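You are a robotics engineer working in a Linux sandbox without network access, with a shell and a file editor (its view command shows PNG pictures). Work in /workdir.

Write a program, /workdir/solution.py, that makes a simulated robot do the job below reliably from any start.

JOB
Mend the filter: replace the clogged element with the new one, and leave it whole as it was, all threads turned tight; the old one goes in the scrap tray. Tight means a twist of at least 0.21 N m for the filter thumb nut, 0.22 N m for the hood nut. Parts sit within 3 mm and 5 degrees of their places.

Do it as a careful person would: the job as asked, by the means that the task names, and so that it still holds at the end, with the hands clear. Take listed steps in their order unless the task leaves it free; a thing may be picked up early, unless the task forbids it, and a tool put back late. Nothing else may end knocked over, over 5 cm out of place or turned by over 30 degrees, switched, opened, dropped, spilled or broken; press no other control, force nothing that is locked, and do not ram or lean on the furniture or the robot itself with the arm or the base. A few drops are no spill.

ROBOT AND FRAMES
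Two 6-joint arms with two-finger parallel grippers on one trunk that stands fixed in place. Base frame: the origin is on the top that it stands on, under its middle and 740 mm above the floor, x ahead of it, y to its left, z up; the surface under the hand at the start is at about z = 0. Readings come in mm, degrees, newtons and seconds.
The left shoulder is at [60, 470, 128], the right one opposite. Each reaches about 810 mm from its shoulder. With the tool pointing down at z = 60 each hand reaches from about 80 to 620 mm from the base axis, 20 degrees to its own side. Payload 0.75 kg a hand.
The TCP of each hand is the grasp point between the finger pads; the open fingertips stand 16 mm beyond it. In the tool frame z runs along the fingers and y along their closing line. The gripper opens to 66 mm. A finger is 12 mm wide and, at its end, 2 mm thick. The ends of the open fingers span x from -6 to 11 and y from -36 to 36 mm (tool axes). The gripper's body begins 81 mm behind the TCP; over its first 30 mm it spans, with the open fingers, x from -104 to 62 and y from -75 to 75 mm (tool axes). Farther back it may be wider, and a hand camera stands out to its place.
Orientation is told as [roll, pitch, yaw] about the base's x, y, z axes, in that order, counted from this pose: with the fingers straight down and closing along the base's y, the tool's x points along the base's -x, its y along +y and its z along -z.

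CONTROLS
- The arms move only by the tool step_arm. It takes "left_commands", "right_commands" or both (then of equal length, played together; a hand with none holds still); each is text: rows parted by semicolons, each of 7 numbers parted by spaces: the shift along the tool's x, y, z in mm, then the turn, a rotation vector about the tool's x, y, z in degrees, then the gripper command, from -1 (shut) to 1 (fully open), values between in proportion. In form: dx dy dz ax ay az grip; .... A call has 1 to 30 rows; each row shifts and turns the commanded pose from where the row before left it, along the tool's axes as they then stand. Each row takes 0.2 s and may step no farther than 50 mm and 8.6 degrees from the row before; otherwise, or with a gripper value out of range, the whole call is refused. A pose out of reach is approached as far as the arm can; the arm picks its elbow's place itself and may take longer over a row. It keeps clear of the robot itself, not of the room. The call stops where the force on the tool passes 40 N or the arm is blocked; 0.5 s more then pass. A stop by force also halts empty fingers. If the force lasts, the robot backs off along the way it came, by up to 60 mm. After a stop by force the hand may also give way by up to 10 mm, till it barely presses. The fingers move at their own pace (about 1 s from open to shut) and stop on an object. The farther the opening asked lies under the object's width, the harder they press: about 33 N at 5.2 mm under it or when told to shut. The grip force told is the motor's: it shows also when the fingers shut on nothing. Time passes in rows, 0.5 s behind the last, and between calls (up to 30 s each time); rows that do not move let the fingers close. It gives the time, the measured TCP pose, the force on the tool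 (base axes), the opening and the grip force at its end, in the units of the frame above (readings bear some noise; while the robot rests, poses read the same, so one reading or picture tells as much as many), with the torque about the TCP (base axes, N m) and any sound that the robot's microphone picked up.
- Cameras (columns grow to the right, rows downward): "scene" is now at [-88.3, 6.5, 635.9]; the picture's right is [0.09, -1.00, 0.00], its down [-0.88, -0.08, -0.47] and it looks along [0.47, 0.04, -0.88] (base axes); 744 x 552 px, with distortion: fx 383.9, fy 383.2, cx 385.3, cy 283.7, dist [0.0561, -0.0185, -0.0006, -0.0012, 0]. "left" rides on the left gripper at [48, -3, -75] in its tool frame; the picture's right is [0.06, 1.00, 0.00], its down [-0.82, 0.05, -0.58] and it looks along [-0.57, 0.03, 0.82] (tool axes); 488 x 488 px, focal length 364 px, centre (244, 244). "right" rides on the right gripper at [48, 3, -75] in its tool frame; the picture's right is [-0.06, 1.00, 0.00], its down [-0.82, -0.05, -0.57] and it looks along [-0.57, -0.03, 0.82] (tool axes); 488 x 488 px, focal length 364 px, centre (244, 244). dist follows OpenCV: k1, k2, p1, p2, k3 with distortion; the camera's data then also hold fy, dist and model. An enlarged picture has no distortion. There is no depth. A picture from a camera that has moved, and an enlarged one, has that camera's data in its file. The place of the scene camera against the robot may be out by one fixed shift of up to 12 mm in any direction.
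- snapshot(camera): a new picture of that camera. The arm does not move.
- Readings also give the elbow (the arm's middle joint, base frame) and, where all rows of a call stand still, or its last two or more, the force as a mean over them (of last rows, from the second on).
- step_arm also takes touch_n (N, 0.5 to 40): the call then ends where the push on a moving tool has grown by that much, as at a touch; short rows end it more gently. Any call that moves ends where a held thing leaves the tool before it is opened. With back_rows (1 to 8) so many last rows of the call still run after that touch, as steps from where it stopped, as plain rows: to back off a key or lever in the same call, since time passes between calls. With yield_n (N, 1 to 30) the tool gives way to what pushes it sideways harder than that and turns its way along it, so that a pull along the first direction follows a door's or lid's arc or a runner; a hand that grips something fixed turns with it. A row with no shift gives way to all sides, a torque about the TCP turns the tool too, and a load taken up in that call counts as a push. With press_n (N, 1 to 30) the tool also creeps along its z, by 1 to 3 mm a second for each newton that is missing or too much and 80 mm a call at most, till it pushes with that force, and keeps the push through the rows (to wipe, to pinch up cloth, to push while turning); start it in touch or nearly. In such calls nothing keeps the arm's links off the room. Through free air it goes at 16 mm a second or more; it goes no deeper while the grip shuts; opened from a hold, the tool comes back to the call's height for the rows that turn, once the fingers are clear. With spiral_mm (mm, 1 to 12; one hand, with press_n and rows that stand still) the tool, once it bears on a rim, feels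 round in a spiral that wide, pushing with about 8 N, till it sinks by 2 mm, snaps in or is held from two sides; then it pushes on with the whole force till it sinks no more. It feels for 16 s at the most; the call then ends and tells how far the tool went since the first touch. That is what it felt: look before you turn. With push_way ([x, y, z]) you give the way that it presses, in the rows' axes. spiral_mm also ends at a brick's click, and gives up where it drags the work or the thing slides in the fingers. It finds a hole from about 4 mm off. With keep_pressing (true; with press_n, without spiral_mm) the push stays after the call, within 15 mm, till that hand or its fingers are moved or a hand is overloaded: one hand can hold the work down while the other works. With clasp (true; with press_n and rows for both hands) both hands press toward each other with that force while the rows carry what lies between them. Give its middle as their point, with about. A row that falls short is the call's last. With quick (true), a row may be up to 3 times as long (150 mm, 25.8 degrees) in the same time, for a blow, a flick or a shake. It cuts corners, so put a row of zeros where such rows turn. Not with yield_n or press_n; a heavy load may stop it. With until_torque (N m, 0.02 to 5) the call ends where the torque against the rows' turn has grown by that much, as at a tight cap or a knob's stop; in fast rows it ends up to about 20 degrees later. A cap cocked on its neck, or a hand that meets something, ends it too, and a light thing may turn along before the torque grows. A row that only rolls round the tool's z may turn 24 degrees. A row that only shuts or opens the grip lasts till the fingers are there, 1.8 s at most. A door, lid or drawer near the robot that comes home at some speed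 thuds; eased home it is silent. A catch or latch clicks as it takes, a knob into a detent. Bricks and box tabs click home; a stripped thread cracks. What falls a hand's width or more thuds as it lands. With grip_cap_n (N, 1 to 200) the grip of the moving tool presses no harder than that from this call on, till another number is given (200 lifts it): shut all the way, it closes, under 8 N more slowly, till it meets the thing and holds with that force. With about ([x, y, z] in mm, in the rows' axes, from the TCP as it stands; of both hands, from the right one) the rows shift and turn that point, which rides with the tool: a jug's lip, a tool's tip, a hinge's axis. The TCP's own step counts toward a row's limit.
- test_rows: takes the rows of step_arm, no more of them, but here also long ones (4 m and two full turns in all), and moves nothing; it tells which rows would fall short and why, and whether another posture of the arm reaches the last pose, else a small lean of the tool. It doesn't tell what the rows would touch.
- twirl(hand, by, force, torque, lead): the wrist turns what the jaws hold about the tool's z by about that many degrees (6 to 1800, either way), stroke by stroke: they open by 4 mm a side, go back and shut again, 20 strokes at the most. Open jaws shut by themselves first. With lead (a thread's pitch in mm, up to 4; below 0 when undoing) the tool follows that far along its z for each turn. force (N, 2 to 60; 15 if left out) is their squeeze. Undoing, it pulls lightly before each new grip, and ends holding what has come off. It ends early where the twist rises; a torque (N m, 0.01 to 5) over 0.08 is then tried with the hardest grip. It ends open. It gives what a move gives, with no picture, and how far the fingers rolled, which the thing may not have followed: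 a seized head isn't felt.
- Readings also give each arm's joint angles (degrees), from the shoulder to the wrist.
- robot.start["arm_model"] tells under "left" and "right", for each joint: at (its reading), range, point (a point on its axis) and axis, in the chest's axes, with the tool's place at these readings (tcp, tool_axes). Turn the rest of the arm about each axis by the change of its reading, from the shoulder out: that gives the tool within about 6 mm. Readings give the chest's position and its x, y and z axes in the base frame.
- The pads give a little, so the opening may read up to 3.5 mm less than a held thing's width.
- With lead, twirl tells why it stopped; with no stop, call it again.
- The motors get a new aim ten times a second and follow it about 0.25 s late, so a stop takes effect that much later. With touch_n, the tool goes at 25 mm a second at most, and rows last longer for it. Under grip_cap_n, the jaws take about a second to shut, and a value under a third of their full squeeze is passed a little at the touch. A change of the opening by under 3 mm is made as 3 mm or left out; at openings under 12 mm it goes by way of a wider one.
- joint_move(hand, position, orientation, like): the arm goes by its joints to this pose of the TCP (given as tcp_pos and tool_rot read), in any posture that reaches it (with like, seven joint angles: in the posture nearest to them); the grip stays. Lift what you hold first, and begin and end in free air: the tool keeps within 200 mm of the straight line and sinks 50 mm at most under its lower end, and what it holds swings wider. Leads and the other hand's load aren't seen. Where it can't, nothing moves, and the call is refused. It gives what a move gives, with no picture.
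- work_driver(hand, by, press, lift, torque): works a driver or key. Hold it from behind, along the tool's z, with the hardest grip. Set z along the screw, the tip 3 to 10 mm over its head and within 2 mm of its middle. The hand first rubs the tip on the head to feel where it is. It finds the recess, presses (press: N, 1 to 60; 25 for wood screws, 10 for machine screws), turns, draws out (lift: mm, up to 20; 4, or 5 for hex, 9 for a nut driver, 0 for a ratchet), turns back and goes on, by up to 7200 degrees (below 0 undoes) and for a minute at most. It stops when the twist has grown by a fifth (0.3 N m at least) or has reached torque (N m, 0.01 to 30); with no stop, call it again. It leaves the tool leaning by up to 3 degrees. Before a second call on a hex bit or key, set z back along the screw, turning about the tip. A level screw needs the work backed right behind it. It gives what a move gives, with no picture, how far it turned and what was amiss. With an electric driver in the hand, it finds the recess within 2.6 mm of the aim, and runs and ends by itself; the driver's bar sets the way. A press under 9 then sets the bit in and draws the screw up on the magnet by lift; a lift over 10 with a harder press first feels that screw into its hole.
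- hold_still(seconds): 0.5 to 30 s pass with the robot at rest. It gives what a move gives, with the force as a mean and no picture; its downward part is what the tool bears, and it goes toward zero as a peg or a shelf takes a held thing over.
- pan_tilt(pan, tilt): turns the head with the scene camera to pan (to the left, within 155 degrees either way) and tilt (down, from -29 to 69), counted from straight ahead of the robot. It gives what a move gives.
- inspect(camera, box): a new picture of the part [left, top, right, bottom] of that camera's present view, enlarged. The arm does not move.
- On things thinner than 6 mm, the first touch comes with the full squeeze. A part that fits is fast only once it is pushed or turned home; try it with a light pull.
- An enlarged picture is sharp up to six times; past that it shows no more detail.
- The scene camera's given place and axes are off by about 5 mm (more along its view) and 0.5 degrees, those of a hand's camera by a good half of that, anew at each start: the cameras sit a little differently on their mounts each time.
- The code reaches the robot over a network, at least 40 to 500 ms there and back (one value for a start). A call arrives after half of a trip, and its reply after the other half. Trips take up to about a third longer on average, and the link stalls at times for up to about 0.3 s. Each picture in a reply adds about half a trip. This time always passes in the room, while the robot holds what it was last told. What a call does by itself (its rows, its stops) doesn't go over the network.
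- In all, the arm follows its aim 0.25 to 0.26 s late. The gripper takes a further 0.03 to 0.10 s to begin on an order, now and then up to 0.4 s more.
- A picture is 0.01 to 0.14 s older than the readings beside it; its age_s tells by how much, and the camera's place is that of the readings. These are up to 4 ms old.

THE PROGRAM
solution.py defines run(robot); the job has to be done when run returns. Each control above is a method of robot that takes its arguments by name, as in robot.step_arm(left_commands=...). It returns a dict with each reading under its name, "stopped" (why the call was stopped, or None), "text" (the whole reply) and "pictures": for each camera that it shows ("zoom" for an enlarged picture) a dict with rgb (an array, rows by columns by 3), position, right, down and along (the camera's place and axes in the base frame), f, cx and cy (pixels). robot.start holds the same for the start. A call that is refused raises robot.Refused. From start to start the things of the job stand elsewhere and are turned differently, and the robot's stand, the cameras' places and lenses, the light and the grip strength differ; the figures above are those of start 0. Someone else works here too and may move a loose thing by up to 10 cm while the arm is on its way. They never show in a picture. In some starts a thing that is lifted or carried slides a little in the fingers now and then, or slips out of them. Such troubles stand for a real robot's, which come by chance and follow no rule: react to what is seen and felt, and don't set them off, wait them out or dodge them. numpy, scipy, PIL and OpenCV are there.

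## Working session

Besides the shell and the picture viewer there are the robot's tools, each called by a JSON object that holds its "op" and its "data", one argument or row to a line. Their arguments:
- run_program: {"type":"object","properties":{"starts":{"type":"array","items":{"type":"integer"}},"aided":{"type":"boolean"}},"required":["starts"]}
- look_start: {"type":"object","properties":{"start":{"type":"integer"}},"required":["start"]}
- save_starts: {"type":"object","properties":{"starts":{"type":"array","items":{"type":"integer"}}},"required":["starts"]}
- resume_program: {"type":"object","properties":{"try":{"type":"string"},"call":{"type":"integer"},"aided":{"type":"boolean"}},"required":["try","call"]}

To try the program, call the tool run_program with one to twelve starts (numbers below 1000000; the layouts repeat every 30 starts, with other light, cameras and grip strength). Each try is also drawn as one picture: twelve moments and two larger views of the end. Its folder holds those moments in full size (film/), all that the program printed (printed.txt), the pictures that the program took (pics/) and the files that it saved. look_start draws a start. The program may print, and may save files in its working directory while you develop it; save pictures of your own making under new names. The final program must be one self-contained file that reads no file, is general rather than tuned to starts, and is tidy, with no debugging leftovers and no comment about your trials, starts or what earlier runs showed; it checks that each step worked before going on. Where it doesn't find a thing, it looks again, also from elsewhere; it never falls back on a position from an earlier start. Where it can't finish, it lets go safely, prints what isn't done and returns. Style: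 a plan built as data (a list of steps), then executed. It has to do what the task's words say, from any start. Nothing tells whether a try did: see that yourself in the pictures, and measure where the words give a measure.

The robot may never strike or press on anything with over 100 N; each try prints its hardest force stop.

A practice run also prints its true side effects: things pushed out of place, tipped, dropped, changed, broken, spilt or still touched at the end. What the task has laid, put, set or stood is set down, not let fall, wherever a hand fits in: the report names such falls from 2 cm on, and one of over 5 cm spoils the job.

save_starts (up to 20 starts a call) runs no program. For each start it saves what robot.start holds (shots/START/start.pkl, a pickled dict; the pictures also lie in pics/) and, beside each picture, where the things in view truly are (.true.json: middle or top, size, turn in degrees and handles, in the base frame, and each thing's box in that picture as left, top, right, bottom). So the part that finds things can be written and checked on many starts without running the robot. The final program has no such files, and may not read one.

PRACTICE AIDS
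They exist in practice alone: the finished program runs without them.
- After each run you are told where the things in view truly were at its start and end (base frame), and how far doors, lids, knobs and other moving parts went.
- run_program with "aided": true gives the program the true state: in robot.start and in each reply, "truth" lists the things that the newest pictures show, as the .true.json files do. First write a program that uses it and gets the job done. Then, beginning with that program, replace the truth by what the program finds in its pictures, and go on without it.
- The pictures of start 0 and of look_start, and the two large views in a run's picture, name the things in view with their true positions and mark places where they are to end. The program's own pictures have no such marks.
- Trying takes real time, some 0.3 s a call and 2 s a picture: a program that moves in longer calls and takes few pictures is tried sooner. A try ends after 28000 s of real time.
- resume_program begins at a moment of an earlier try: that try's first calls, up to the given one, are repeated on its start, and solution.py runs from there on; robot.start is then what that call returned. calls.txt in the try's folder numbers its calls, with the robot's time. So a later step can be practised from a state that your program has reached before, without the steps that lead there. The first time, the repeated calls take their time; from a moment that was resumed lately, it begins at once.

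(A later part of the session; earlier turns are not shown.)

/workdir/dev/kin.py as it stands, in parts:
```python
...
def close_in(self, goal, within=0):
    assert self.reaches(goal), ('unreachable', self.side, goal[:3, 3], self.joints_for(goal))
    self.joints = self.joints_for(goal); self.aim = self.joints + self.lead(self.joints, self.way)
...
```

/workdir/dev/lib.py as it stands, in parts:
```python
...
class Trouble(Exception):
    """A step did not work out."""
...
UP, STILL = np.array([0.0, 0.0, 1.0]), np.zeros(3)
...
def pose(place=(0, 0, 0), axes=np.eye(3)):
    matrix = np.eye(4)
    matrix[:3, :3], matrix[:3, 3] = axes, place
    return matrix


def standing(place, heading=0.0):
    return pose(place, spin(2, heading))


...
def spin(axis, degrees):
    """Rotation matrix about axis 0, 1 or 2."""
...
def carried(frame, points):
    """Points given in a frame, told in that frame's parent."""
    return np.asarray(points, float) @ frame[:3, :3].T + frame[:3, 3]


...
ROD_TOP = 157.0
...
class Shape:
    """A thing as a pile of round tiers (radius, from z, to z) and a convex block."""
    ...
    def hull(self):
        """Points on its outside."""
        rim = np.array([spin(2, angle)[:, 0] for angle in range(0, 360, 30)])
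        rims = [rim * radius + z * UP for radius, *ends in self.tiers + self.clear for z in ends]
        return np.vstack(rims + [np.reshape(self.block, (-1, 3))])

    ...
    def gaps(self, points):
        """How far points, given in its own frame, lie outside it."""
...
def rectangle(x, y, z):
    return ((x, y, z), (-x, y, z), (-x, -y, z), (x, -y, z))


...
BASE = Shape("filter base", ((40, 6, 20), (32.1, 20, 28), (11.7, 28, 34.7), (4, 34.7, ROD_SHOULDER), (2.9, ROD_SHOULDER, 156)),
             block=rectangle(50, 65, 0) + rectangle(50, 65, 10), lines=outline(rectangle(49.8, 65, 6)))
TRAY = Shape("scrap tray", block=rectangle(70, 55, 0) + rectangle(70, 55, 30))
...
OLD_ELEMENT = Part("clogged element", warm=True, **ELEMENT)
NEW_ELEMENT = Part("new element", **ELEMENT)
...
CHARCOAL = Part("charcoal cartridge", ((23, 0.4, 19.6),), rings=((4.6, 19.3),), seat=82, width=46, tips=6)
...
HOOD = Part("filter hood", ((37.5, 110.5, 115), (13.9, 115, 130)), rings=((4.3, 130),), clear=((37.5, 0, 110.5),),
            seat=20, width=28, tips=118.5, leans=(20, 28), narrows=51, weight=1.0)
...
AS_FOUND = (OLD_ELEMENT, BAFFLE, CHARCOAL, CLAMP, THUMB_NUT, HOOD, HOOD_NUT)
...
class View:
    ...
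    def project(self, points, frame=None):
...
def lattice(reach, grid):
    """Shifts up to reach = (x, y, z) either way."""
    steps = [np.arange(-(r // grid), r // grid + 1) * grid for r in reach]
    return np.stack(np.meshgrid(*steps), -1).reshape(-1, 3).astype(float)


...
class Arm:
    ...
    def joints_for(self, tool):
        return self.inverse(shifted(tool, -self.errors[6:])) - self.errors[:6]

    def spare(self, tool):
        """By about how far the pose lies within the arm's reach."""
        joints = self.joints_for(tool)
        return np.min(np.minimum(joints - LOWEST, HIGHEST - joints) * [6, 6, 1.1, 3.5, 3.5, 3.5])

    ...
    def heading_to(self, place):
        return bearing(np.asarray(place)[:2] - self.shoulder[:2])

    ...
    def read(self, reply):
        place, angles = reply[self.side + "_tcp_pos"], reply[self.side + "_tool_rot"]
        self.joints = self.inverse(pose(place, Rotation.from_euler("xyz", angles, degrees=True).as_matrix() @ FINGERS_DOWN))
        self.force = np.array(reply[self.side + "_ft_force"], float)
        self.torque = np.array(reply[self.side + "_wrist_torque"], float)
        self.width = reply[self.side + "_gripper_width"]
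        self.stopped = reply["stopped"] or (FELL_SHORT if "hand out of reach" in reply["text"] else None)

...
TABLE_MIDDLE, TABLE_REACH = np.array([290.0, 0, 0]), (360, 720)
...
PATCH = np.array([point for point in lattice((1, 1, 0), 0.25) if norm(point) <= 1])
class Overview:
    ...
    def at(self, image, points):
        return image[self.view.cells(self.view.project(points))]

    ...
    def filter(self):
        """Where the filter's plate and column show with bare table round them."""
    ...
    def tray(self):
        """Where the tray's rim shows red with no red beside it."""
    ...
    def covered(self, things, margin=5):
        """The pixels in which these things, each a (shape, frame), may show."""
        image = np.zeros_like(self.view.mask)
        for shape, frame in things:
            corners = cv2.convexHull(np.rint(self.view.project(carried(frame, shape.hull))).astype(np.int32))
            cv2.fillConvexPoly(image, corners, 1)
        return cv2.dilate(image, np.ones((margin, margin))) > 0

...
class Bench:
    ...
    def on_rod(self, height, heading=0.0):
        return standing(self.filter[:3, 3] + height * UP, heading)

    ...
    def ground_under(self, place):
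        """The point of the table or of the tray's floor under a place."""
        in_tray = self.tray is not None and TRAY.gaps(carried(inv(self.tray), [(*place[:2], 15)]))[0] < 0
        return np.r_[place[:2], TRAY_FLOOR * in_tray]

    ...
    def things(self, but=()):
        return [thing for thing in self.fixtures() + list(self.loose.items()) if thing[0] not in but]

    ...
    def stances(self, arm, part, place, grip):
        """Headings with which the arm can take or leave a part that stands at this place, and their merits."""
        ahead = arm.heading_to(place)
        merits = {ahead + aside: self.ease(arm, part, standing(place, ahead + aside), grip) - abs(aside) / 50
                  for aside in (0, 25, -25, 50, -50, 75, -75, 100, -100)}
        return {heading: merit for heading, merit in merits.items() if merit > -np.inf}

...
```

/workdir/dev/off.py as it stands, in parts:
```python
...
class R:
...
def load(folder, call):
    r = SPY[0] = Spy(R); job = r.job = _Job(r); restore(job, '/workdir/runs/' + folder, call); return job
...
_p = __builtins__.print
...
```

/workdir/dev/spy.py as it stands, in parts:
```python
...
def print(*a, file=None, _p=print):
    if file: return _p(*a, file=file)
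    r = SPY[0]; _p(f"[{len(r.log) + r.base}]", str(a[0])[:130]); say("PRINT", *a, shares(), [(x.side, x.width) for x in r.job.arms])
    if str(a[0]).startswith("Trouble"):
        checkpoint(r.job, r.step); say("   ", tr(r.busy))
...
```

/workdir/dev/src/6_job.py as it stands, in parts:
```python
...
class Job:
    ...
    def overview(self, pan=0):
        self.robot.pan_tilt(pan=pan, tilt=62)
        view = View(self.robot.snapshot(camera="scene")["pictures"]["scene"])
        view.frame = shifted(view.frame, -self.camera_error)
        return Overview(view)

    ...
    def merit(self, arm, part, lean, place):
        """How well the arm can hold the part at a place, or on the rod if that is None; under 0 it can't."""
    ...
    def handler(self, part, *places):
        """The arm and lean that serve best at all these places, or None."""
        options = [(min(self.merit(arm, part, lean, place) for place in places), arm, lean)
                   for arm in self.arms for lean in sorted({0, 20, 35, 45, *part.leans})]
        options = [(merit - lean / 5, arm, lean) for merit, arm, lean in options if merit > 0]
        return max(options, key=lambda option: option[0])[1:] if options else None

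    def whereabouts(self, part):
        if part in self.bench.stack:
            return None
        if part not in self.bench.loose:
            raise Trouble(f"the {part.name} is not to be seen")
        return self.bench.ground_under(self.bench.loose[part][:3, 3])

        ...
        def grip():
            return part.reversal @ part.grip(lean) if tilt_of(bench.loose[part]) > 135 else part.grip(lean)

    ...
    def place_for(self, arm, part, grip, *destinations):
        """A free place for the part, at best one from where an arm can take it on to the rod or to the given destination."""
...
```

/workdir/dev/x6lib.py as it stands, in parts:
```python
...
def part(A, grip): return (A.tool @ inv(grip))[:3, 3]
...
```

```bash
cd /workdir/runs && grep -n "==\|survey\|PRINT\|  part\|filter \[" 054_start168/log.txt | cut -c1-330 | head -50; cat ../dev/off.py; ls 054_start168/ | tr '\n' ' '
```

```text
1:[0] == prepare None t 0.0
4:[8]   filter [0.82] [174.2 -54.6  -0. ] [ 0.   0.  -1.6] true [170.0, -50.0] z150.0 tilt 0 yaw -90.0
7:[12]   survey {'new element': ([189.0, -182.0, 0.0], 0)} tray [194.4 187.4] leaflet [ 338.9 -159.6]
16:[40] == set_aside hood nut t 82.8
36:[105]   part [0.84] [ 109.6 -225.4   -0.5]  true [102.0, -220.0] z0.0 tilt 0 yaw 65.0
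37:[106] == set_aside filter hood t 217.6
44:[139]   part [0.78] [ 380.8 -599.8   -2.1]  true [365.0, -601.0] z0.0 tilt 0 yaw 173.0
45:[140] == set_aside filter thumb nut t 279.5
67:[219]   part [0.94] [ 212.3 -271.3   -1.5]  true [204.0, -268.0] z0.0 tilt 0 yaw 5.0
68:[220] == set_aside clamp disc t 444.3
75:[255]   part [0.72] [ 293.2 -465.9   -2.1]  true [279.0, -465.0] z0.0 tilt 0 yaw -163.0
76:[256] == set_aside charcoal cartridge t 502.7
81:[270] PRINT Trouble: there is no room for the charcoal cartridge. [] [('right', 43.5), ('left', 66.0)]
85:[291]   survey {'new element': ([189.0, -182.0, -0.0], 0), 'hood nut': ([106.0, -226.0, 0.0], 0), 'filter hood': ([376.0, -610.0, -2.0], 0), 'filter thumb nut': ([211.0, -274.0, -1.0], 0), 'clamp disc': ([286.0, -470.0, 1.0], 0)} tray [194.4 187.5] leaflet [ 338.2 -157.6]
86:[291] PRINT Trouble: there is no room for the charcoal cartridge. [] [('right', 43.5), ('left', 66.0)]
90:[309]   survey {'new element': ([189.0, -182.0, -0.0], 0), 'hood nut': ([106.0, -226.0, 0.0], 0), 'filter hood': ([376.0, -610.0, -2.0], 0), 'filter thumb nut': ([211.0, -274.0, -1.0], 0), 'clamp disc': ([287.0, -470.0, 1.0], 0)} tray [194.4 187.5] leaflet [ 338.8 -158. ]
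91:[309] PRINT Trouble: there is no room for the charcoal cartridge. [] [('right', 43.5), ('left', 66.0)]
95:[328]   survey {'new element': ([189.0, -182.0, 0.0], 0), 'hood nut': ([106.0, -226.0, 0.0], 0), 'filter hood': ([376.0, -609.0, -1.0], 0), 'filter thumb nut': ([211.0, -275.0, -1.0], 0), 'clamp disc': ([287.0, -471.0, 0.0], 0)} tray [193.7 186.5] leaflet [ 337.4 -157.8]
96:[328] PRINT Trouble: there is no room for the charcoal cartridge. [] [('right', 43.5), ('left', 66.0)]
100:[341]   survey {'new element': ([189.0, -182.0, 1.0], 0), 'hood nut': ([106.0, -225.0, 1.0], 0), 'filter hood': ([376.0, -609.0, -1.0], 0), 'filter thumb nut': ([211.0, -274.0, -1.0], 0), 'clamp disc': ([287.0, -471.0, 0.0], 0)} tray [193.4 187.1] leaflet [ 337.7 -157.2]
101:[341] PRINT Trouble: there is no room for the charcoal cartridge. [] [('right', 43.5), ('left', 66.0)]
105:[359]   survey {'new element': ([189.0, -182.0, 0.0], 0), 'hood nut': ([106.0, -226.0, 0.0], 0), 'filter hood': ([376.0, -610.0, -2.0], 0), 'filter thumb nut': ([211.0, -275.0, -1.0], 0), 'clamp disc': ([287.0, -471.0, 0.0], 0)} tray [194.  186.8] leaflet [ 339.  -157.9]
106:[359] PRINT Trouble: there is no room for the charcoal cartridge. [] [('right', 43.5), ('left', 66.0)]
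108:[359] == give_up None t 615.8
109:[360] PRINT Trouble: there is no room for the charcoal cartridge. [] [('right', 43.5), ('left', 66.0)]
113:[377]   survey {'new element': ([189.0, -182.0, 1.0], 0), 'hood nut': ([106.0, -226.0, 0.0], 0), 'filter hood': ([376.0, -609.0, -1.0], 0), 'filter thumb nut': ([210.0, -274.0, -1.0], 0), 'clamp disc': ([287.0, -471.0, -0.0], 0)} tray [194.  186.9] leaflet [ 338.2 -158.4]
114:[378] PRINT Trouble: there is no room for the charcoal cartridge. [] [('right', 43.5), ('left', 66.0)]
118:[397]   survey {'new element': ([189.0, -182.0, 0.0], 0), 'hood nut': ([106.0, -226.0, 0.0], 0), 'filter hood': ([376.0, -610.0, -2.0], 0), 'filter thumb nut': ([210.0, -274.0, -1.0], 0), 'clamp disc': ([287.0, -470.0, 1.0], 0)} tray [194.  186.9] leaflet [ 338.7 -157.7]
119:[398] PRINT Trouble: there is no room for the charcoal cartridge. [] [('right', 43.5), ('left', 66.0)]
123:[410]   survey {'new element': ([189.0, -182.0, 0.0], 0), 'hood nut': ([106.0, -226.0, 0.0], 0), 'filter hood': ([376.0, -610.0, -2.0], 0), 'filter thumb nut': ([211.0, -275.0, -1.0], 0), 'clamp disc': ([287.0, -471.0, 0.0], 0)} tray [193.6 186.5] leaflet [ 337.1 -158. ]
126:[426]   part [0.97] [ 484.3 -508.8   -0.6]  true [470.0, -511.0] z0.0 tilt 0 yaw -145.0
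127:[431] PRINT Not done: take off the charcoal cartridge; take off the baffle disc; put the clogged element in the scrap tray; put on the new element; put on the baffle disc; put on the charcoal cartridge; put on the clamp disc; start the thumb nut; tighten the thumb nut; put on the hood; start the hood nut; tighten the hood nu
# offline: job = load(folder, call)
import os, pickle
os.makedirs('/tmp/off', exist_ok=True); os.chdir('/tmp/off')
exec(open('/workdir/dev/lib.py').read() + open('/workdir/dev/spy.py').read())
class R:
    start = pickle.load(open('/workdir/shots/0/start.pkl', 'rb')); Refused = Exception
def load(folder, call):
    r = SPY[0] = Spy(R); job = r.job = _Job(r); restore(job, '/workdir/runs/' + folder, call); return job
import json, glob, re
_p = __builtins__.print
def picture(path):
    d = json.load(open(path[:-3] + 'json')); d['rgb'] = np.array(Image.open(path).convert('RGB')); return d
def looks(folder, pattern):
    """For log lines that match: (line, job at the last checkpoint, arm, view) of the snapshot just before."""
    F = '/workdir/runs/' + folder
    L = pickle.load(open(F + '/log.pkl', 'rb'))
    snaps = [i + 1 for i, (n, k, r) in enumerate(L) if n == 'snapshot' and k['camera'] != 'scene']
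    pics = sorted((p for p in glob.glob(F + '/pics/*.png') if re.search(r'/\d+_(left|right).png', p) and '/000_' not in p), key=lambda p: int(p.split('/')[-1].split('_')[0]))
    assert len(snaps) == len(pics), (len(snaps), len(pics))
    cks = sorted(int(p.split('ck')[-1][:-4]) for p in glob.glob(F + '/ck*.pkl'))
    for line in open(F + '/log.txt'):
        if re.search(pattern, line):
            c = int(line[1:line.index(']')]); k = snaps.index(c); job = load(folder, max(x for x in cks if x <= c))
            arm = job.arms[L[c - 1][1]['camera'] == 'left']
            arm.width = next(r[arm.side + '_gripper_width'] for n, _, r in L[:c][::-1] if arm.side + '_gripper_width' in r)
            class S:
                @staticmethod
                def snapshot(camera): return {'pictures': {camera: picture(pics[k])}}
            arm.robot = S
            yield line, job, arm, arm.look()
calls.txt ck0.pkl ck106.pkl ck140.pkl ck220.pkl ck256.pkl ck270.pkl ck291.pkl ck309.pkl ck328.pkl ck341.pkl ck359.pkl ck360.pkl ck378.pkl ck398.pkl ck40.pkl film film.png log.pkl log.txt ov140656186987040.pkl ov140656186987344.pkl ov140656189973584.pkl ov140656190577936.pkl ov140656190578256.pkl ov140656190607088.pkl ov140656254398496.pkl ov140656254402304.pkl pics printed.txt solution.py 
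```

View /workdir/runs/054_start168/film.png

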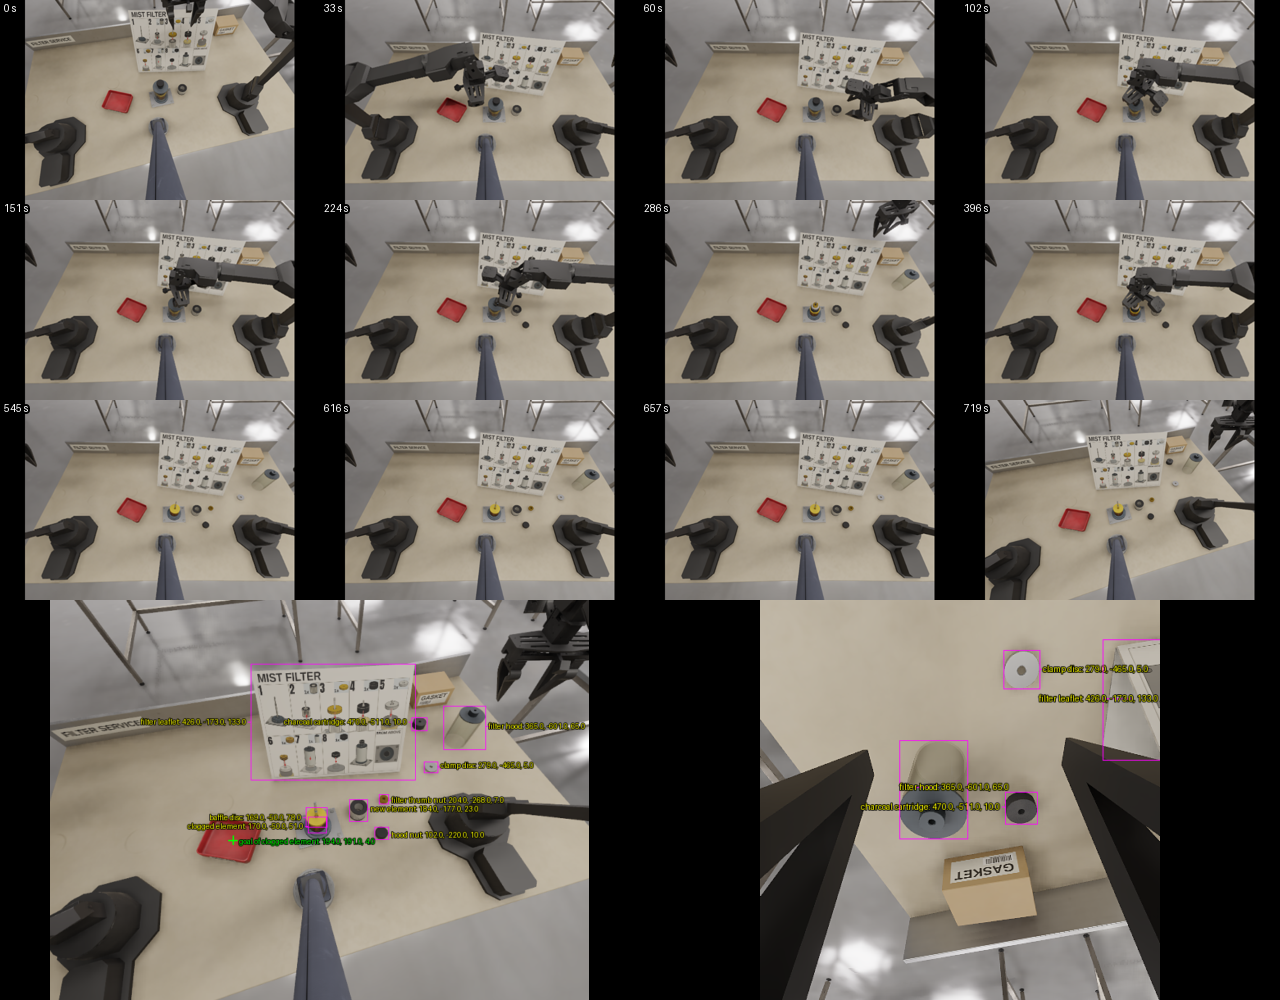

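```bash
cd /workdir/dev && cat > room.py <<'E'
exec(open('/workdir/dev/off.py').read())
job = load('054_start168', 270); b = job.bench; arm = job.arms[0]; part = CHARCOAL
places = TABLE_MIDDLE + lattice((220, 600, 0), 15)
patch = np.vstack([part.hull, PATCH * (part.radius + 18)])
free = b.overview.bare & ~b.overview.covered(b.things([part]))
c1 = 2000 * (1 - b.overview.at(free, places[:, None] + patch).mean(1)); c2 = 0
for shape, frame in b.things([part]):
    apart = 110 if HOOD in (part, shape) else 75 if shape.height > 100 else 45
    c2 += 20 * np.maximum(apart + part.radius - shape.gaps(carried(inv(frame), places + 5 * UP)), 0)
m = np.array([max(b.stances(arm, part, p, arm.grip).values(), default=-99) if c < 4000 else -99 for p, c in zip(places, c1 + c2)])
ok = m > 0
o = np.argsort((c1 + c2)[ok])
for p, a, c, mm in list(zip(places[ok][o], c1[ok][o], c2[ok][o], m[ok][o]))[:40]: _p(p, round(a), round(c), round(mm, 1))
im = np.uint8(b.overview.view.rgb).copy(); im[~free] = im[~free] // 2
im = cv2.resize(im, None, fx=2, fy=2)
for p, c, mm in zip(places, c1 + c2, m):
    px = tuple(int(v) for v in 2 * b.overview.view.project(p))
    cv2.circle(im, px, 3, (0, 200, 0) if mm > 15 else (255, 200, 0) if mm > 0 else (255, 0, 0), -1 if c < 600 else 1)
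Image.fromarray(im).save('/tmp/room.png')
E
python3 room.py
```

```text
[ 140. -300.    0.] 0 484 9.7
[ 155. -300.    0.] 0 520 10.9
[ 230. -585.    0.] 164 379 11.3
[ 245. -540.    0.] 0 546 9.0
[ 200. -345.    0.] 0 546 8.8
[ 245. -555.    0.] 0 549 10.4
[ 230. -570.    0.] 110 450 9.2
[ 140. -315.    0.] 0 571 7.0
[ 230. -540.    0.] 27 548 7.0
[ 230. -555.    0.] 55 522 7.7
[ 230. -525.    0.] 27 554 5.9
[ 185. -345.    0.] 0 589 6.8
[ 200. -330.    0.] 0 589 11.0
[ 215. -345.    0.] 0 592 11.0
[ 140. -285.    0.] 27 568 12.5
[ 125. -300.    0.] 0 609 8.7
[ 155. -315.    0.] 0 619 8.2
[ 245. -570.    0.] 0 629 11.8
[ 230. -600.    0.] 247 393 13.1
[ 200. -360.    0.] 0 642 6.8
[ 185. -330.    0.] 0 648 9.0
[ 170. -300.    0.] 27 625 12.3
[ 215. -360.    0.] 0 657 9.0
[ 230. -360.    0.] 0 665 11.4
[ 155. -285.    0.] 0 672 13.7
[ 155. -330.    0.] 0 676 5.7
[ 245. -585.    0.] 0 677 13.4
[ 170. -315.    0.] 0 679 9.7
[ 170. -330.    0.] 0 688 7.3
[ 125. -315.    0.] 0 698 5.9
[ 125. -285.    0.] 82 619 11.6
[  80. -285.    0.] 0 719 10.1
[ 245. -600.    0.] 27 693 15.1
[ 230. -345.    0.] 0 729 13.3
[ 170. -345.    0.] 0 730 4.9
[ 185. -360.    0.] 0 730 4.7
[ 110. -300.    0.] 0 736 7.9
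[ 185. -315.    0.] 55 683 11.4
[ 245. -525.    0.] 0 738 8.1
[  80. -300.    0.] 0 743 7.1
```

View /tmp/room.png

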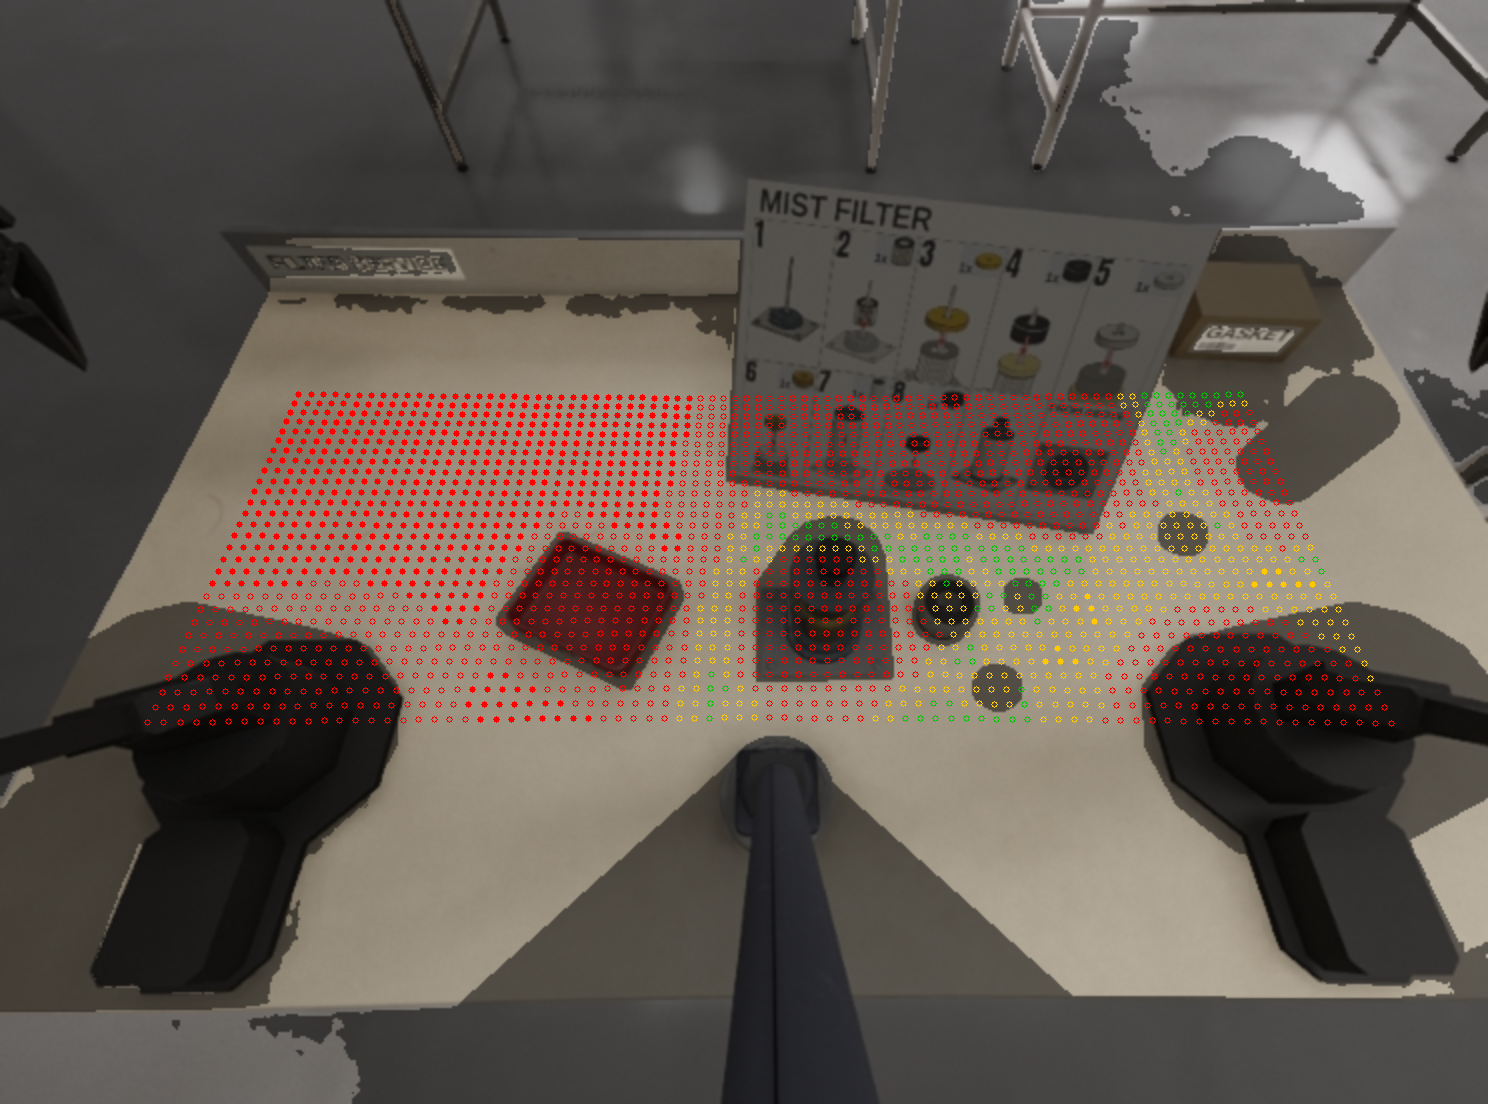

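```bash
cd /workdir && python3 - <<'E'
import json,glob,numpy as np
np.set_printoptions(precision=0,suppress=True,linewidth=200)
rows={}
for d in sorted(glob.glob('shots/*'),key=lambda p:int(p.split('/')[1])):
    s=int(d.split('/')[1]); T={}
    for f in glob.glob(d+'/pics/*.true.json'):
        j=json.load(open(f)); j=j if isinstance(j,list) else j.get('things',j)
        for t in j:
            if 'centre' in t: T[t['name']]=t
    g=lambda n:(T[n]['centre'][:2]+[T[n].get('yaw')]) if n in T else None
    if s<30: print(s,g('hood nut') and g('hood nut')[:2],'new',g('new element'),'tray',g('scrap tray'),'leaf',g('filter leaflet'),'cart',g('gasket carton'))
E
nproc; cat dev/layouts.py | head -40
```

```text
0 [270.0, 0.0] new [269.0, -170.0, -55.0] tray [167.0, 188.0, -63.0] leaf [611.0, -2.0, -93.0] cart None
1 [270.0, -150.0] new [296.0, -308.0, -168.0] tray None leaf [516.0, -135.0, -108.0] cart None
2 [270.0, -50.0] new [376.0, 14.0, -8.0] tray [147.0, 75.0, -90.0] leaf [615.0, -62.0, -97.0] cart None
3 [220.0, 0.0] new [164.0, -207.0, 103.0] tray [227.0, 161.0, -92.0] leaf [441.0, -137.0, -102.0] cart None
4 [270.0, -50.0] new [357.0, -164.0, -147.0] tray [141.0, 169.0, -117.0] leaf [571.0, -181.0, -100.0] cart None
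5 [270.0, -50.0] new [261.0, -258.0, 143.0] tray [257.0, 208.0, -73.0] leaf [589.0, 25.0, -78.0] cart None
6 [220.0, 0.0] new [130.0, -123.0, -63.0] tray [291.0, 161.0, -80.0] leaf [565.0, 94.0, -74.0] cart None
7 [170.0, -50.0] new [123.0, -226.0, -30.0] tray None leaf [494.0, 13.0, -99.0] cart None
8 [270.0, -50.0] new [475.0, -133.0, 46.0] tray [285.0, 178.0, -87.0] leaf [656.0, -38.0, -90.0] cart None
9 [220.0, 0.0] new [121.0, -171.0, 83.0] tray [240.0, 219.0, -88.0] leaf [476.0, -93.0, -84.0] cart None
10 [270.0, -50.0] new [296.0, -173.0, 78.0] tray [336.0, 160.0, -99.0] leaf None cart None
11 [270.0, -50.0] new [104.0, -137.0, 62.0] tray [329.0, 183.0, -59.0] leaf [542.0, -157.0, -88.0] cart None
12 [270.0, 0.0] new [127.0, 39.0, -80.0] tray [310.0, 245.0, -103.0] leaf [533.0, 76.0, -97.0] cart None
13 [270.0, 50.0] new [184.0, 143.0, -177.0] tray [239.0, 273.0, -67.0] leaf [509.0, 173.0, -104.0] cart None
14 [270.0, -100.0] new [363.0, -256.0, -11.0] tray None leaf [568.0, -169.0, -84.0] cart None
15 [270.0, -100.0] new [327.0, -244.0, 35.0] tray None leaf [613.0, -196.0, -102.0] cart None
16 [170.0, -100.0] new [181.0, -257.0, 16.0] tray None leaf [448.0, -138.0, -94.0] cart None
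17 [170.0, -50.0] new [177.0, -243.0, 68.0] tray None leaf [492.0, -143.0, -106.0] cart None
18 [170.0, -50.0] new [184.0, -177.0, -148.0] tray [194.0, 191.0, -115.0] leaf [426.0, -173.0, -101.0] cart None
19 [220.0, 0.0] new [170.0, -128.0, 106.0] tray [151.0, 161.0, -57.0] leaf [451.0, 131.0, -75.0] cart None
20 [170.0, 0.0] new [201.0, -153.0, 5.0] tray [75.0, 251.0, -90.0] leaf [516.0, -24.0, -88.0] cart None
21 [270.0, -100.0] new [148.0, -297.0, -41.0] tray None leaf [494.0, -111.0, -84.0] cart None
22 [170.0, 0.0] new [215.0, -162.0, 43.0] tray [66.0, 225.0, -110.0] leaf [461.0, 3.0, -78.0] cart None
23 [270.0, -100.0] new [189.0, -320.0, -45.0] tray None leaf [512.0, -234.0, -98.0] cart None
24 [270.0, -100.0] new [320.0, -257.0, 6.0] tray None leaf [620.0, -149.0, -87.0] cart None
25 [220.0, -100.0] new [76.0, -226.0, 152.0] tray None leaf [580.0, -188.0, -96.0] cart None
26 [220.0, -50.0] new [110.0, -205.0, 3.0] tray [346.0, 173.0, -128.0] leaf [445.0, -168.0, -93.0] cart None
27 [270.0, 50.0] new [230.0, -144.0, 172.0] tray [160.0, 256.0, -69.0] leaf [543.0, 27.0, -110.0] cart None
28 [270.0, 0.0] new [284.0, -148.0, 110.0] tray [209.0, 165.0, -72.0] leaf [526.0, -22.0, -104.0] cart None
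29 [270.0, 50.0] new [177.0, -83.0, 22.0] tray [268.0, 298.0, -92.0] leaf [623.0, 38.0, -105.0] cart None
2
import json,glob,pickle
L={}
for s in range(30):
    d={}
    for f in glob.glob(f'/workdir/shots/{s}/pics/*.true.json'):
        for t in json.load(open(f))['things']:
            if 'centre' in t: d[t['name']]=t
    L[s]=d
if __name__=='__main__':
    for s,d in L.items():
        g=lambda n,k='centre': [int(v) for v in d[n][k][:2]] if n in d else None
        print(s,'F',g('hood nut') or g('filter hood'),'N',g('new element'),'T',g('scrap tray'),d.get('scrap tray',{}).get('yaw'),'L',g('filter leaflet'),d.get('filter leaflet',{}).get('yaw'))
```

```bash
cd /workdir/dev && cat > crowd.py <<'E'
import sys
exec(open('/workdir/dev/off.py').read())
job = load('054_start168', 40); b = job.bench; ov = b.overview
CARTON = Shape("carton", block=rectangle(50, 65, 0) + rectangle(50, 65, 70))
TABLE = Shape("table", block=tuple((x + 290, y, z) for x, y, z in rectangle(400, 750, 0) + rectangle(400, 750, 0.1)))
def layout(seed):
    r = np.random.default_rng(seed)
    while True:
        f = np.array([r.choice([170, 220, 270]), r.choice([-150, -100, -50, 0, 50]), 0.0])
        h = r.uniform(-20, 20); mid = f + [r.uniform(220, 385 if seed % 2 else 270), r.uniform(-140, 140), 0]
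        if mid[0] < 415: continue
        b.filter, b.leaflet = standing(f, 0), standing(mid - 89 * spin(2, h)[:, 0], h)
        b.tray = standing(f + [r.uniform(-130, 130), r.uniform(125, 265), 0], r.uniform(-35, 35) + 90)
        b.stack = {p: p.seat for p in AS_FOUND}; b.loose = {}; b.barred = []
        n = f + r.uniform(110, 240) * spin(2, r.uniform(-170, -20) if r.random() < .85 else r.uniform(-180, 180))[:, 0]
        def gap(shape, frame, but): return min(s.gaps(carried(inv(fr), carried(frame, shape.hull[shape.hull[:, 2] < 40]))).min() for s, fr in b.things(but))
        if n[0] > 70 and gap(NEW_ELEMENT, pose(n), ()) > 25 and gap(TRAY, b.tray, (TRAY,)) > 10 and gap(BASE, b.filter, [s for s, _ in b.things() if s.name == "filter"]) > 25 and all(norm(b.tray[:2, 3] - q) > 110 for q in ((0, 0),)): break
    b.loose[NEW_ELEMENT] = pose(n)
    ov.bare = ov.covered([(TABLE, pose())], 1) & ~ov.covered(b.things() + [(CARTON, pose((600, -600, 0)))])
    for a in job.arms: a.errors = np.r_[r.normal(0, [.5, .4, .4, 2, 1, 2]), r.normal(0, [10, 8, 2])]
    return f"F{f[:2]} L{mid[:2]} {h:.0f} N{n[:2]} T{b.tray[:2,3]}"
def least_gap(part, place):
    return min(s.gaps(carried(inv(f), [place + 5 * UP]))[0] for s, f in b.things([part])) - part.radius
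def play(seed):
    text = layout(seed); notes = []; gaps = []
    def put(arm, part, lean, *dest):
        b.stack.pop(part, None); b.loose.pop(part, None)
        place = job.place_for(arm, part, part.grip(lean), *dest)
        if place is None: raise Trouble("no room " + part.name)
        gaps.append((round(least_gap(part, place)), round(max(b.stances(arm, part, place, part.grip(lean)).values()))))
        b.loose[part] = pose(place)
    def take(part, dest):
        src = job.whereabouts(part); c = job.handler(part, src, dest)
        if not c:
            c = job.handler(part, src)
            if not c: raise Trouble("unreachable " + part.name)
            put(c[0], part, c[1], dest); notes.append("relay " + part.name); c = job.handler(part, job.whereabouts(part), dest)
            if not c: raise Trouble("no relay " + part.name)
        b.stack.pop(part, None); b.loose.pop(part, None)
    try:
        for part in AS_FOUND[:0:-1]:
            c = job.handler(part, None)
            if not c: raise Trouble("unreachable on rod " + part.name)
            put(c[0], part, c[1])
        place = b.ground_under(b.tray[:3, 3]); take(OLD_ELEMENT, place); b.loose[OLD_ELEMENT] = pose(place)
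        for part in (NEW_ELEMENT,) + AS_FOUND[1:]:
            take(part, None); b.stack[part] = part.seat
        res = "ok"
    except Trouble as e: res = "FAIL " + str(e)
    return res, text, notes, gaps
if __name__ == "__main__":
    for seed in range(int(sys.argv[1]), int(sys.argv[2])):
        t = time.time(); res, text, notes, gaps = play(seed)
        _p(seed, res, text, notes, "gap", min(g for g, _ in gaps) if gaps else None, "merit", min(m for _, m in gaps) if gaps else None, f"{time.time()-t:.0f}s", flush=True)
E
export OMP_NUM_THREADS=1 OPENBLAS_NUM_THREADS=1; (timeout 500 python3 crowd.py 0 100 > /tmp/c0.txt 2>&1 & timeout 500 python3 crowd.py 100 200 > /tmp/c1.txt 2>&1; wait); cat /tmp/c0.txt /tmp/c1.txt | wc -l; cat /tmp/c0.txt /tmp/c1.txt | grep -c " ok "; grep -h -v " ok " /tmp/c0.txt /tmp/c1.txt | cut -c1-200; head -5 /tmp/c0.txt
```

```text
200
187
14 FAIL no room charcoal cartridge F[170.  50.] L[425.1 150.8] -6 N[ 190.8 -152.1] T[206.7 251.8] [] gap 47 merit 22 2s
56 FAIL no room filter hood F[ 170. -150.] L[ 433.9 -272.2] 4 N[ 232.7 -270.5] T[261.1 112.7] [] gap 75 merit 23 1s
58 FAIL no room baffle disc F[170. -50.] L[ 424.1 -164.3] -20 N[ 108.2 -208.6] T[ 82.1 193.1] [] gap 49 merit 16 2s
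70 FAIL no room filter hood F[ 220. -150.] L[ 448.5 -276.3] -6 N[  98.3 -200.7] T[151.1  18.8] [] gap 79 merit 19 2s
90 FAIL no room baffle disc F[ 220. -100.] L[ 450.8 -222.3] -16 N[ 144.8 -215.1] T[214.7  99.5] [] gap 25 merit 16 2s
107 FAIL unreachable on rod charcoal cartridge F[270.   0.] L[536.2 -51.8] 19 N[ 110.6 -166.5] T[166.2 253.8] [] gap 47 merit 24 0s
115 FAIL no room baffle disc F[ 170. -150.] L[ 465.6 -253.6] -13 N[293.7  33. ] T[151.9  69.2] [] gap 47 merit 15 2s
141 FAIL no room baffle disc F[ 170. -100.] L[ 425.1 -193.9] 18 N[ 255.1 -315.7] T[261.3 123.9] [] gap 50 merit 16 2s
158 FAIL no room charcoal cartridge F[170.  50.] L[439.8 178.2] 10 N[ 202.2 -117.4] T[210.8 273.1] [] gap 36 merit 17 2s
164 FAIL no room baffle disc F[ 220. -150.] L[ 458.3 -244.9] -6 N[ 113.1 -190. ] T[135.3 110.1] [] gap 39 merit 18 2s
176 FAIL unreachable on rod hood nut F[270.   0.] L[522.4 -69.9] 9 N[ 221.9 -189.7] T[208.  162.8] [] gap None merit None 0s
185 FAIL unreachable on rod charcoal cartridge F[270.   0.] L[613.   73.1] -7 N[ 218.7 -214.4] T[202.6 234.7] [] gap 50 merit 25 1s
192 FAIL unreachable on rod hood nut F[270.   0.] L[ 490.5 -113.5] 4 N[ 150.8 -151.7] T[390.5 216. ] [] gap None merit None 0s
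0 ok F[ 220. -150.] L[ 473.5 -108.8] -15 N[ 291.7 -376.4] T[250.   28.7] [] gap 44 merit 16 1s
1 ok F[270.   0.] L[544.4  80.8] 2 N[ 164.2 -123.2] T[218.8 188.5] [] gap 45 merit 24 1s
2 ok F[220. -50.] L[465.2  72.5] 5 N[ 194.3 -224. ] T[285.1 155.4] [] gap 47 merit 22 1s
3 ok F[ 270. -150.] L[ 622.2 -127. ] -11 N[ 153.5 -209.5] T[164.5  35.6] [] gap 45 merit 24 1s
4 ok F[ 220. -150.] L[ 458.5 -150.2] 6 N[  82.6 -281.6] T[177.2  63.8] [] gap 57 merit 16 1s
```

```bash
cd /workdir/dev && cat > reach.py <<'E'
exec(open('/workdir/dev/off.py').read())
for F in sorted(glob.glob('/workdir/runs/0[345]*_start*')):
    cks = sorted(int(p.split('ck')[-1][:-4]) for p in glob.glob(F + '/ck*.pkl'))
    if len(cks) < 8 or int(F.split('start')[1]) % 30 not in (0, 12, 28): continue
    out = []
    for c in cks[1:]:
        try: job = load(os.path.basename(F), c)
        except Exception as e: continue
        if job.bench.filter is None: continue
        out.append([[max(job.merit(a, p, l, None) for l in p.leans) for a in job.arms] for p in AS_FOUND])
    if out:
        out = np.array(out); _p(os.path.basename(F), "best arm min", out.max(2).min(0).round(0), "worse arm min", out.min(2).min(0).round(0))
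job = load('054_start162', 0) if False else None
E
python3 reach.py; python3 - <<'E'
exec(open('/workdir/dev/off.py').read())
job=load('054_start168',40); b=job.bench; b.filter=standing(np.array([270.,0,0])); a=job.arms[0]; a.errors=np.zeros(9)
for p in AS_FOUND:
    for h in (p.seat, ROD_TOP+20):
        t=b.on_rod(h,a.heading_to(b.filter[:3,3]))@p.grip(p.leans[0]); _p(p.name,h,a.joints_for(t),round(a.spare(t)))
_p([ (j['at'],j['range']) for j in R.start['arm_model']['right']['joints']] if 'joints' in R.start['arm_model']['right'] else R.start['arm_model']['right'])
E
```

```text
033_start58 best arm min [20.  4.  3.  4.  4. 20.  3.] worse arm min [20.  0. -1.  0.  1. 20.  0.]
034_start60 best arm min [20.  4.  3.  4.  4. 20.  4.] worse arm min [19.  1. -0.  1.  1. 19.  1.]
036_start72 best arm min [20.  1. -0.  1.  2. 20.  1.] worse arm min [19. -0. -2. -0.  0. 19. -1.]
036_start88 best arm min [20.  3.  2.  3.  4. 20.  3.] worse arm min [19. -0. -1. -0.  0. 19. -0.]
036_start90 best arm min [19.  4.  3.  4.  5. 19.  4.] worse arm min [19.  1. -0.  1.  2. 19.  1.]
038_start102 best arm min [20.  2.  1.  2.  3. 20.  2.] worse arm min [19.  1. -1.  1.  1. 19.  0.]
039_start118 best arm min [20.  4.  3.  4.  5. 20.  4.] worse arm min [19.  1.  0.  1.  2. 19.  1.]
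039_start120 best arm min [19.  4.  3.  4.  4. 19.  4.] worse arm min [19.  1. -0.  1.  1. 19.  1.]
049_start148 best arm min [19.  5.  4.  5.  5. 19.  5.] worse arm min [19.  1. -0.  1.  1. 19.  1.]
054_start162 best arm min [20.  0. -1.  0.  1. 20.  0.] worse arm min [20. -1. -2. -1. -0. 20. -1.]
clogged element 28 [65.9 18.2 99.8  0.  34.  -0. ] 67
clogged element 177.0 [65.9 10.9 80.7  0.  60.4 -0. ] 56
baffle disc 73 [65.9 34.9 64.3 -0.  80.8 -0. ] 38
baffle disc 177.0 [ 65.9  35.4  43.5  -0.  101.1  -0. ] 15
charcoal cartridge 82 [65.9 34.5 62.6 -0.  82.9  0. ] 36
charcoal cartridge 177.0 [ 65.9  35.7  42.4  -0.  102.   -0. ] 14
clamp disc 102 [65.9 34.1 60.1 -0.  85.8 -0. ] 33
clamp disc 177.0 [ 65.9  35.4  43.5  -0.  101.1  -0. ] 15
filter thumb nut 111 [65.9 33.6 58.9 -0.  87.4  0. ] 32
filter thumb nut 177.0 [ 65.9  35.1  43.8  -0.  101.1   0. ] 15
filter hood 20 [65.9 17.6 82.7  0.  59.7 -0. ] 58
filter hood 177.0 [65.9 21.5 46.2  0.  92.3 -0. ] 18
hood nut 150 [65.9 33.9 50.6 -0.  95.5 -0. ] 23
hood nut 177.0 [ 65.9  35.2  43.2  -0.  101.6  -0. ] 14
{'at': [60.08, 19.73, 0.0, 44.6, -0.01, 116.27, 59.92], 'range': [[-175.0, 175.0], [-104.0, 70.0], [0.0, 0.0], [2.0, 178.0], [-175.0, 175.0], [-105.0, 126.0], [-175.0, 175.0]], 'point': [[60.0, -470.0, -48.0], [60.0, -470.0, 0.0], [60.0, -470.0, 0.0], [138.5, -333.6, 262.3], [228.4, -177.4, 348.9], [273.3, -99.2, 392.3], [272.8, -100.2, 287.5]], 'axis': [[0.0, 0.0, 1.0], [-0.8668, 0.4987, 0.0], [0.0, 0.0, 0.0], [-0.8668, 0.4987, 0.0], [0.4495, 0.7812, 0.4332], [-0.8667, 0.4988, -0.0002], [-0.0051, -0.0092, -0.9999]], 'slides': [False, False, False, False, False, False, False], 'tcp': [272.4, -101.1, 192.5], 'tool_axes': [[-1.0, -0.0021, 0.0043], [-0.0021, 1.0, -0.0092], [-0.0043, -0.0092, -0.9999]]}
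```

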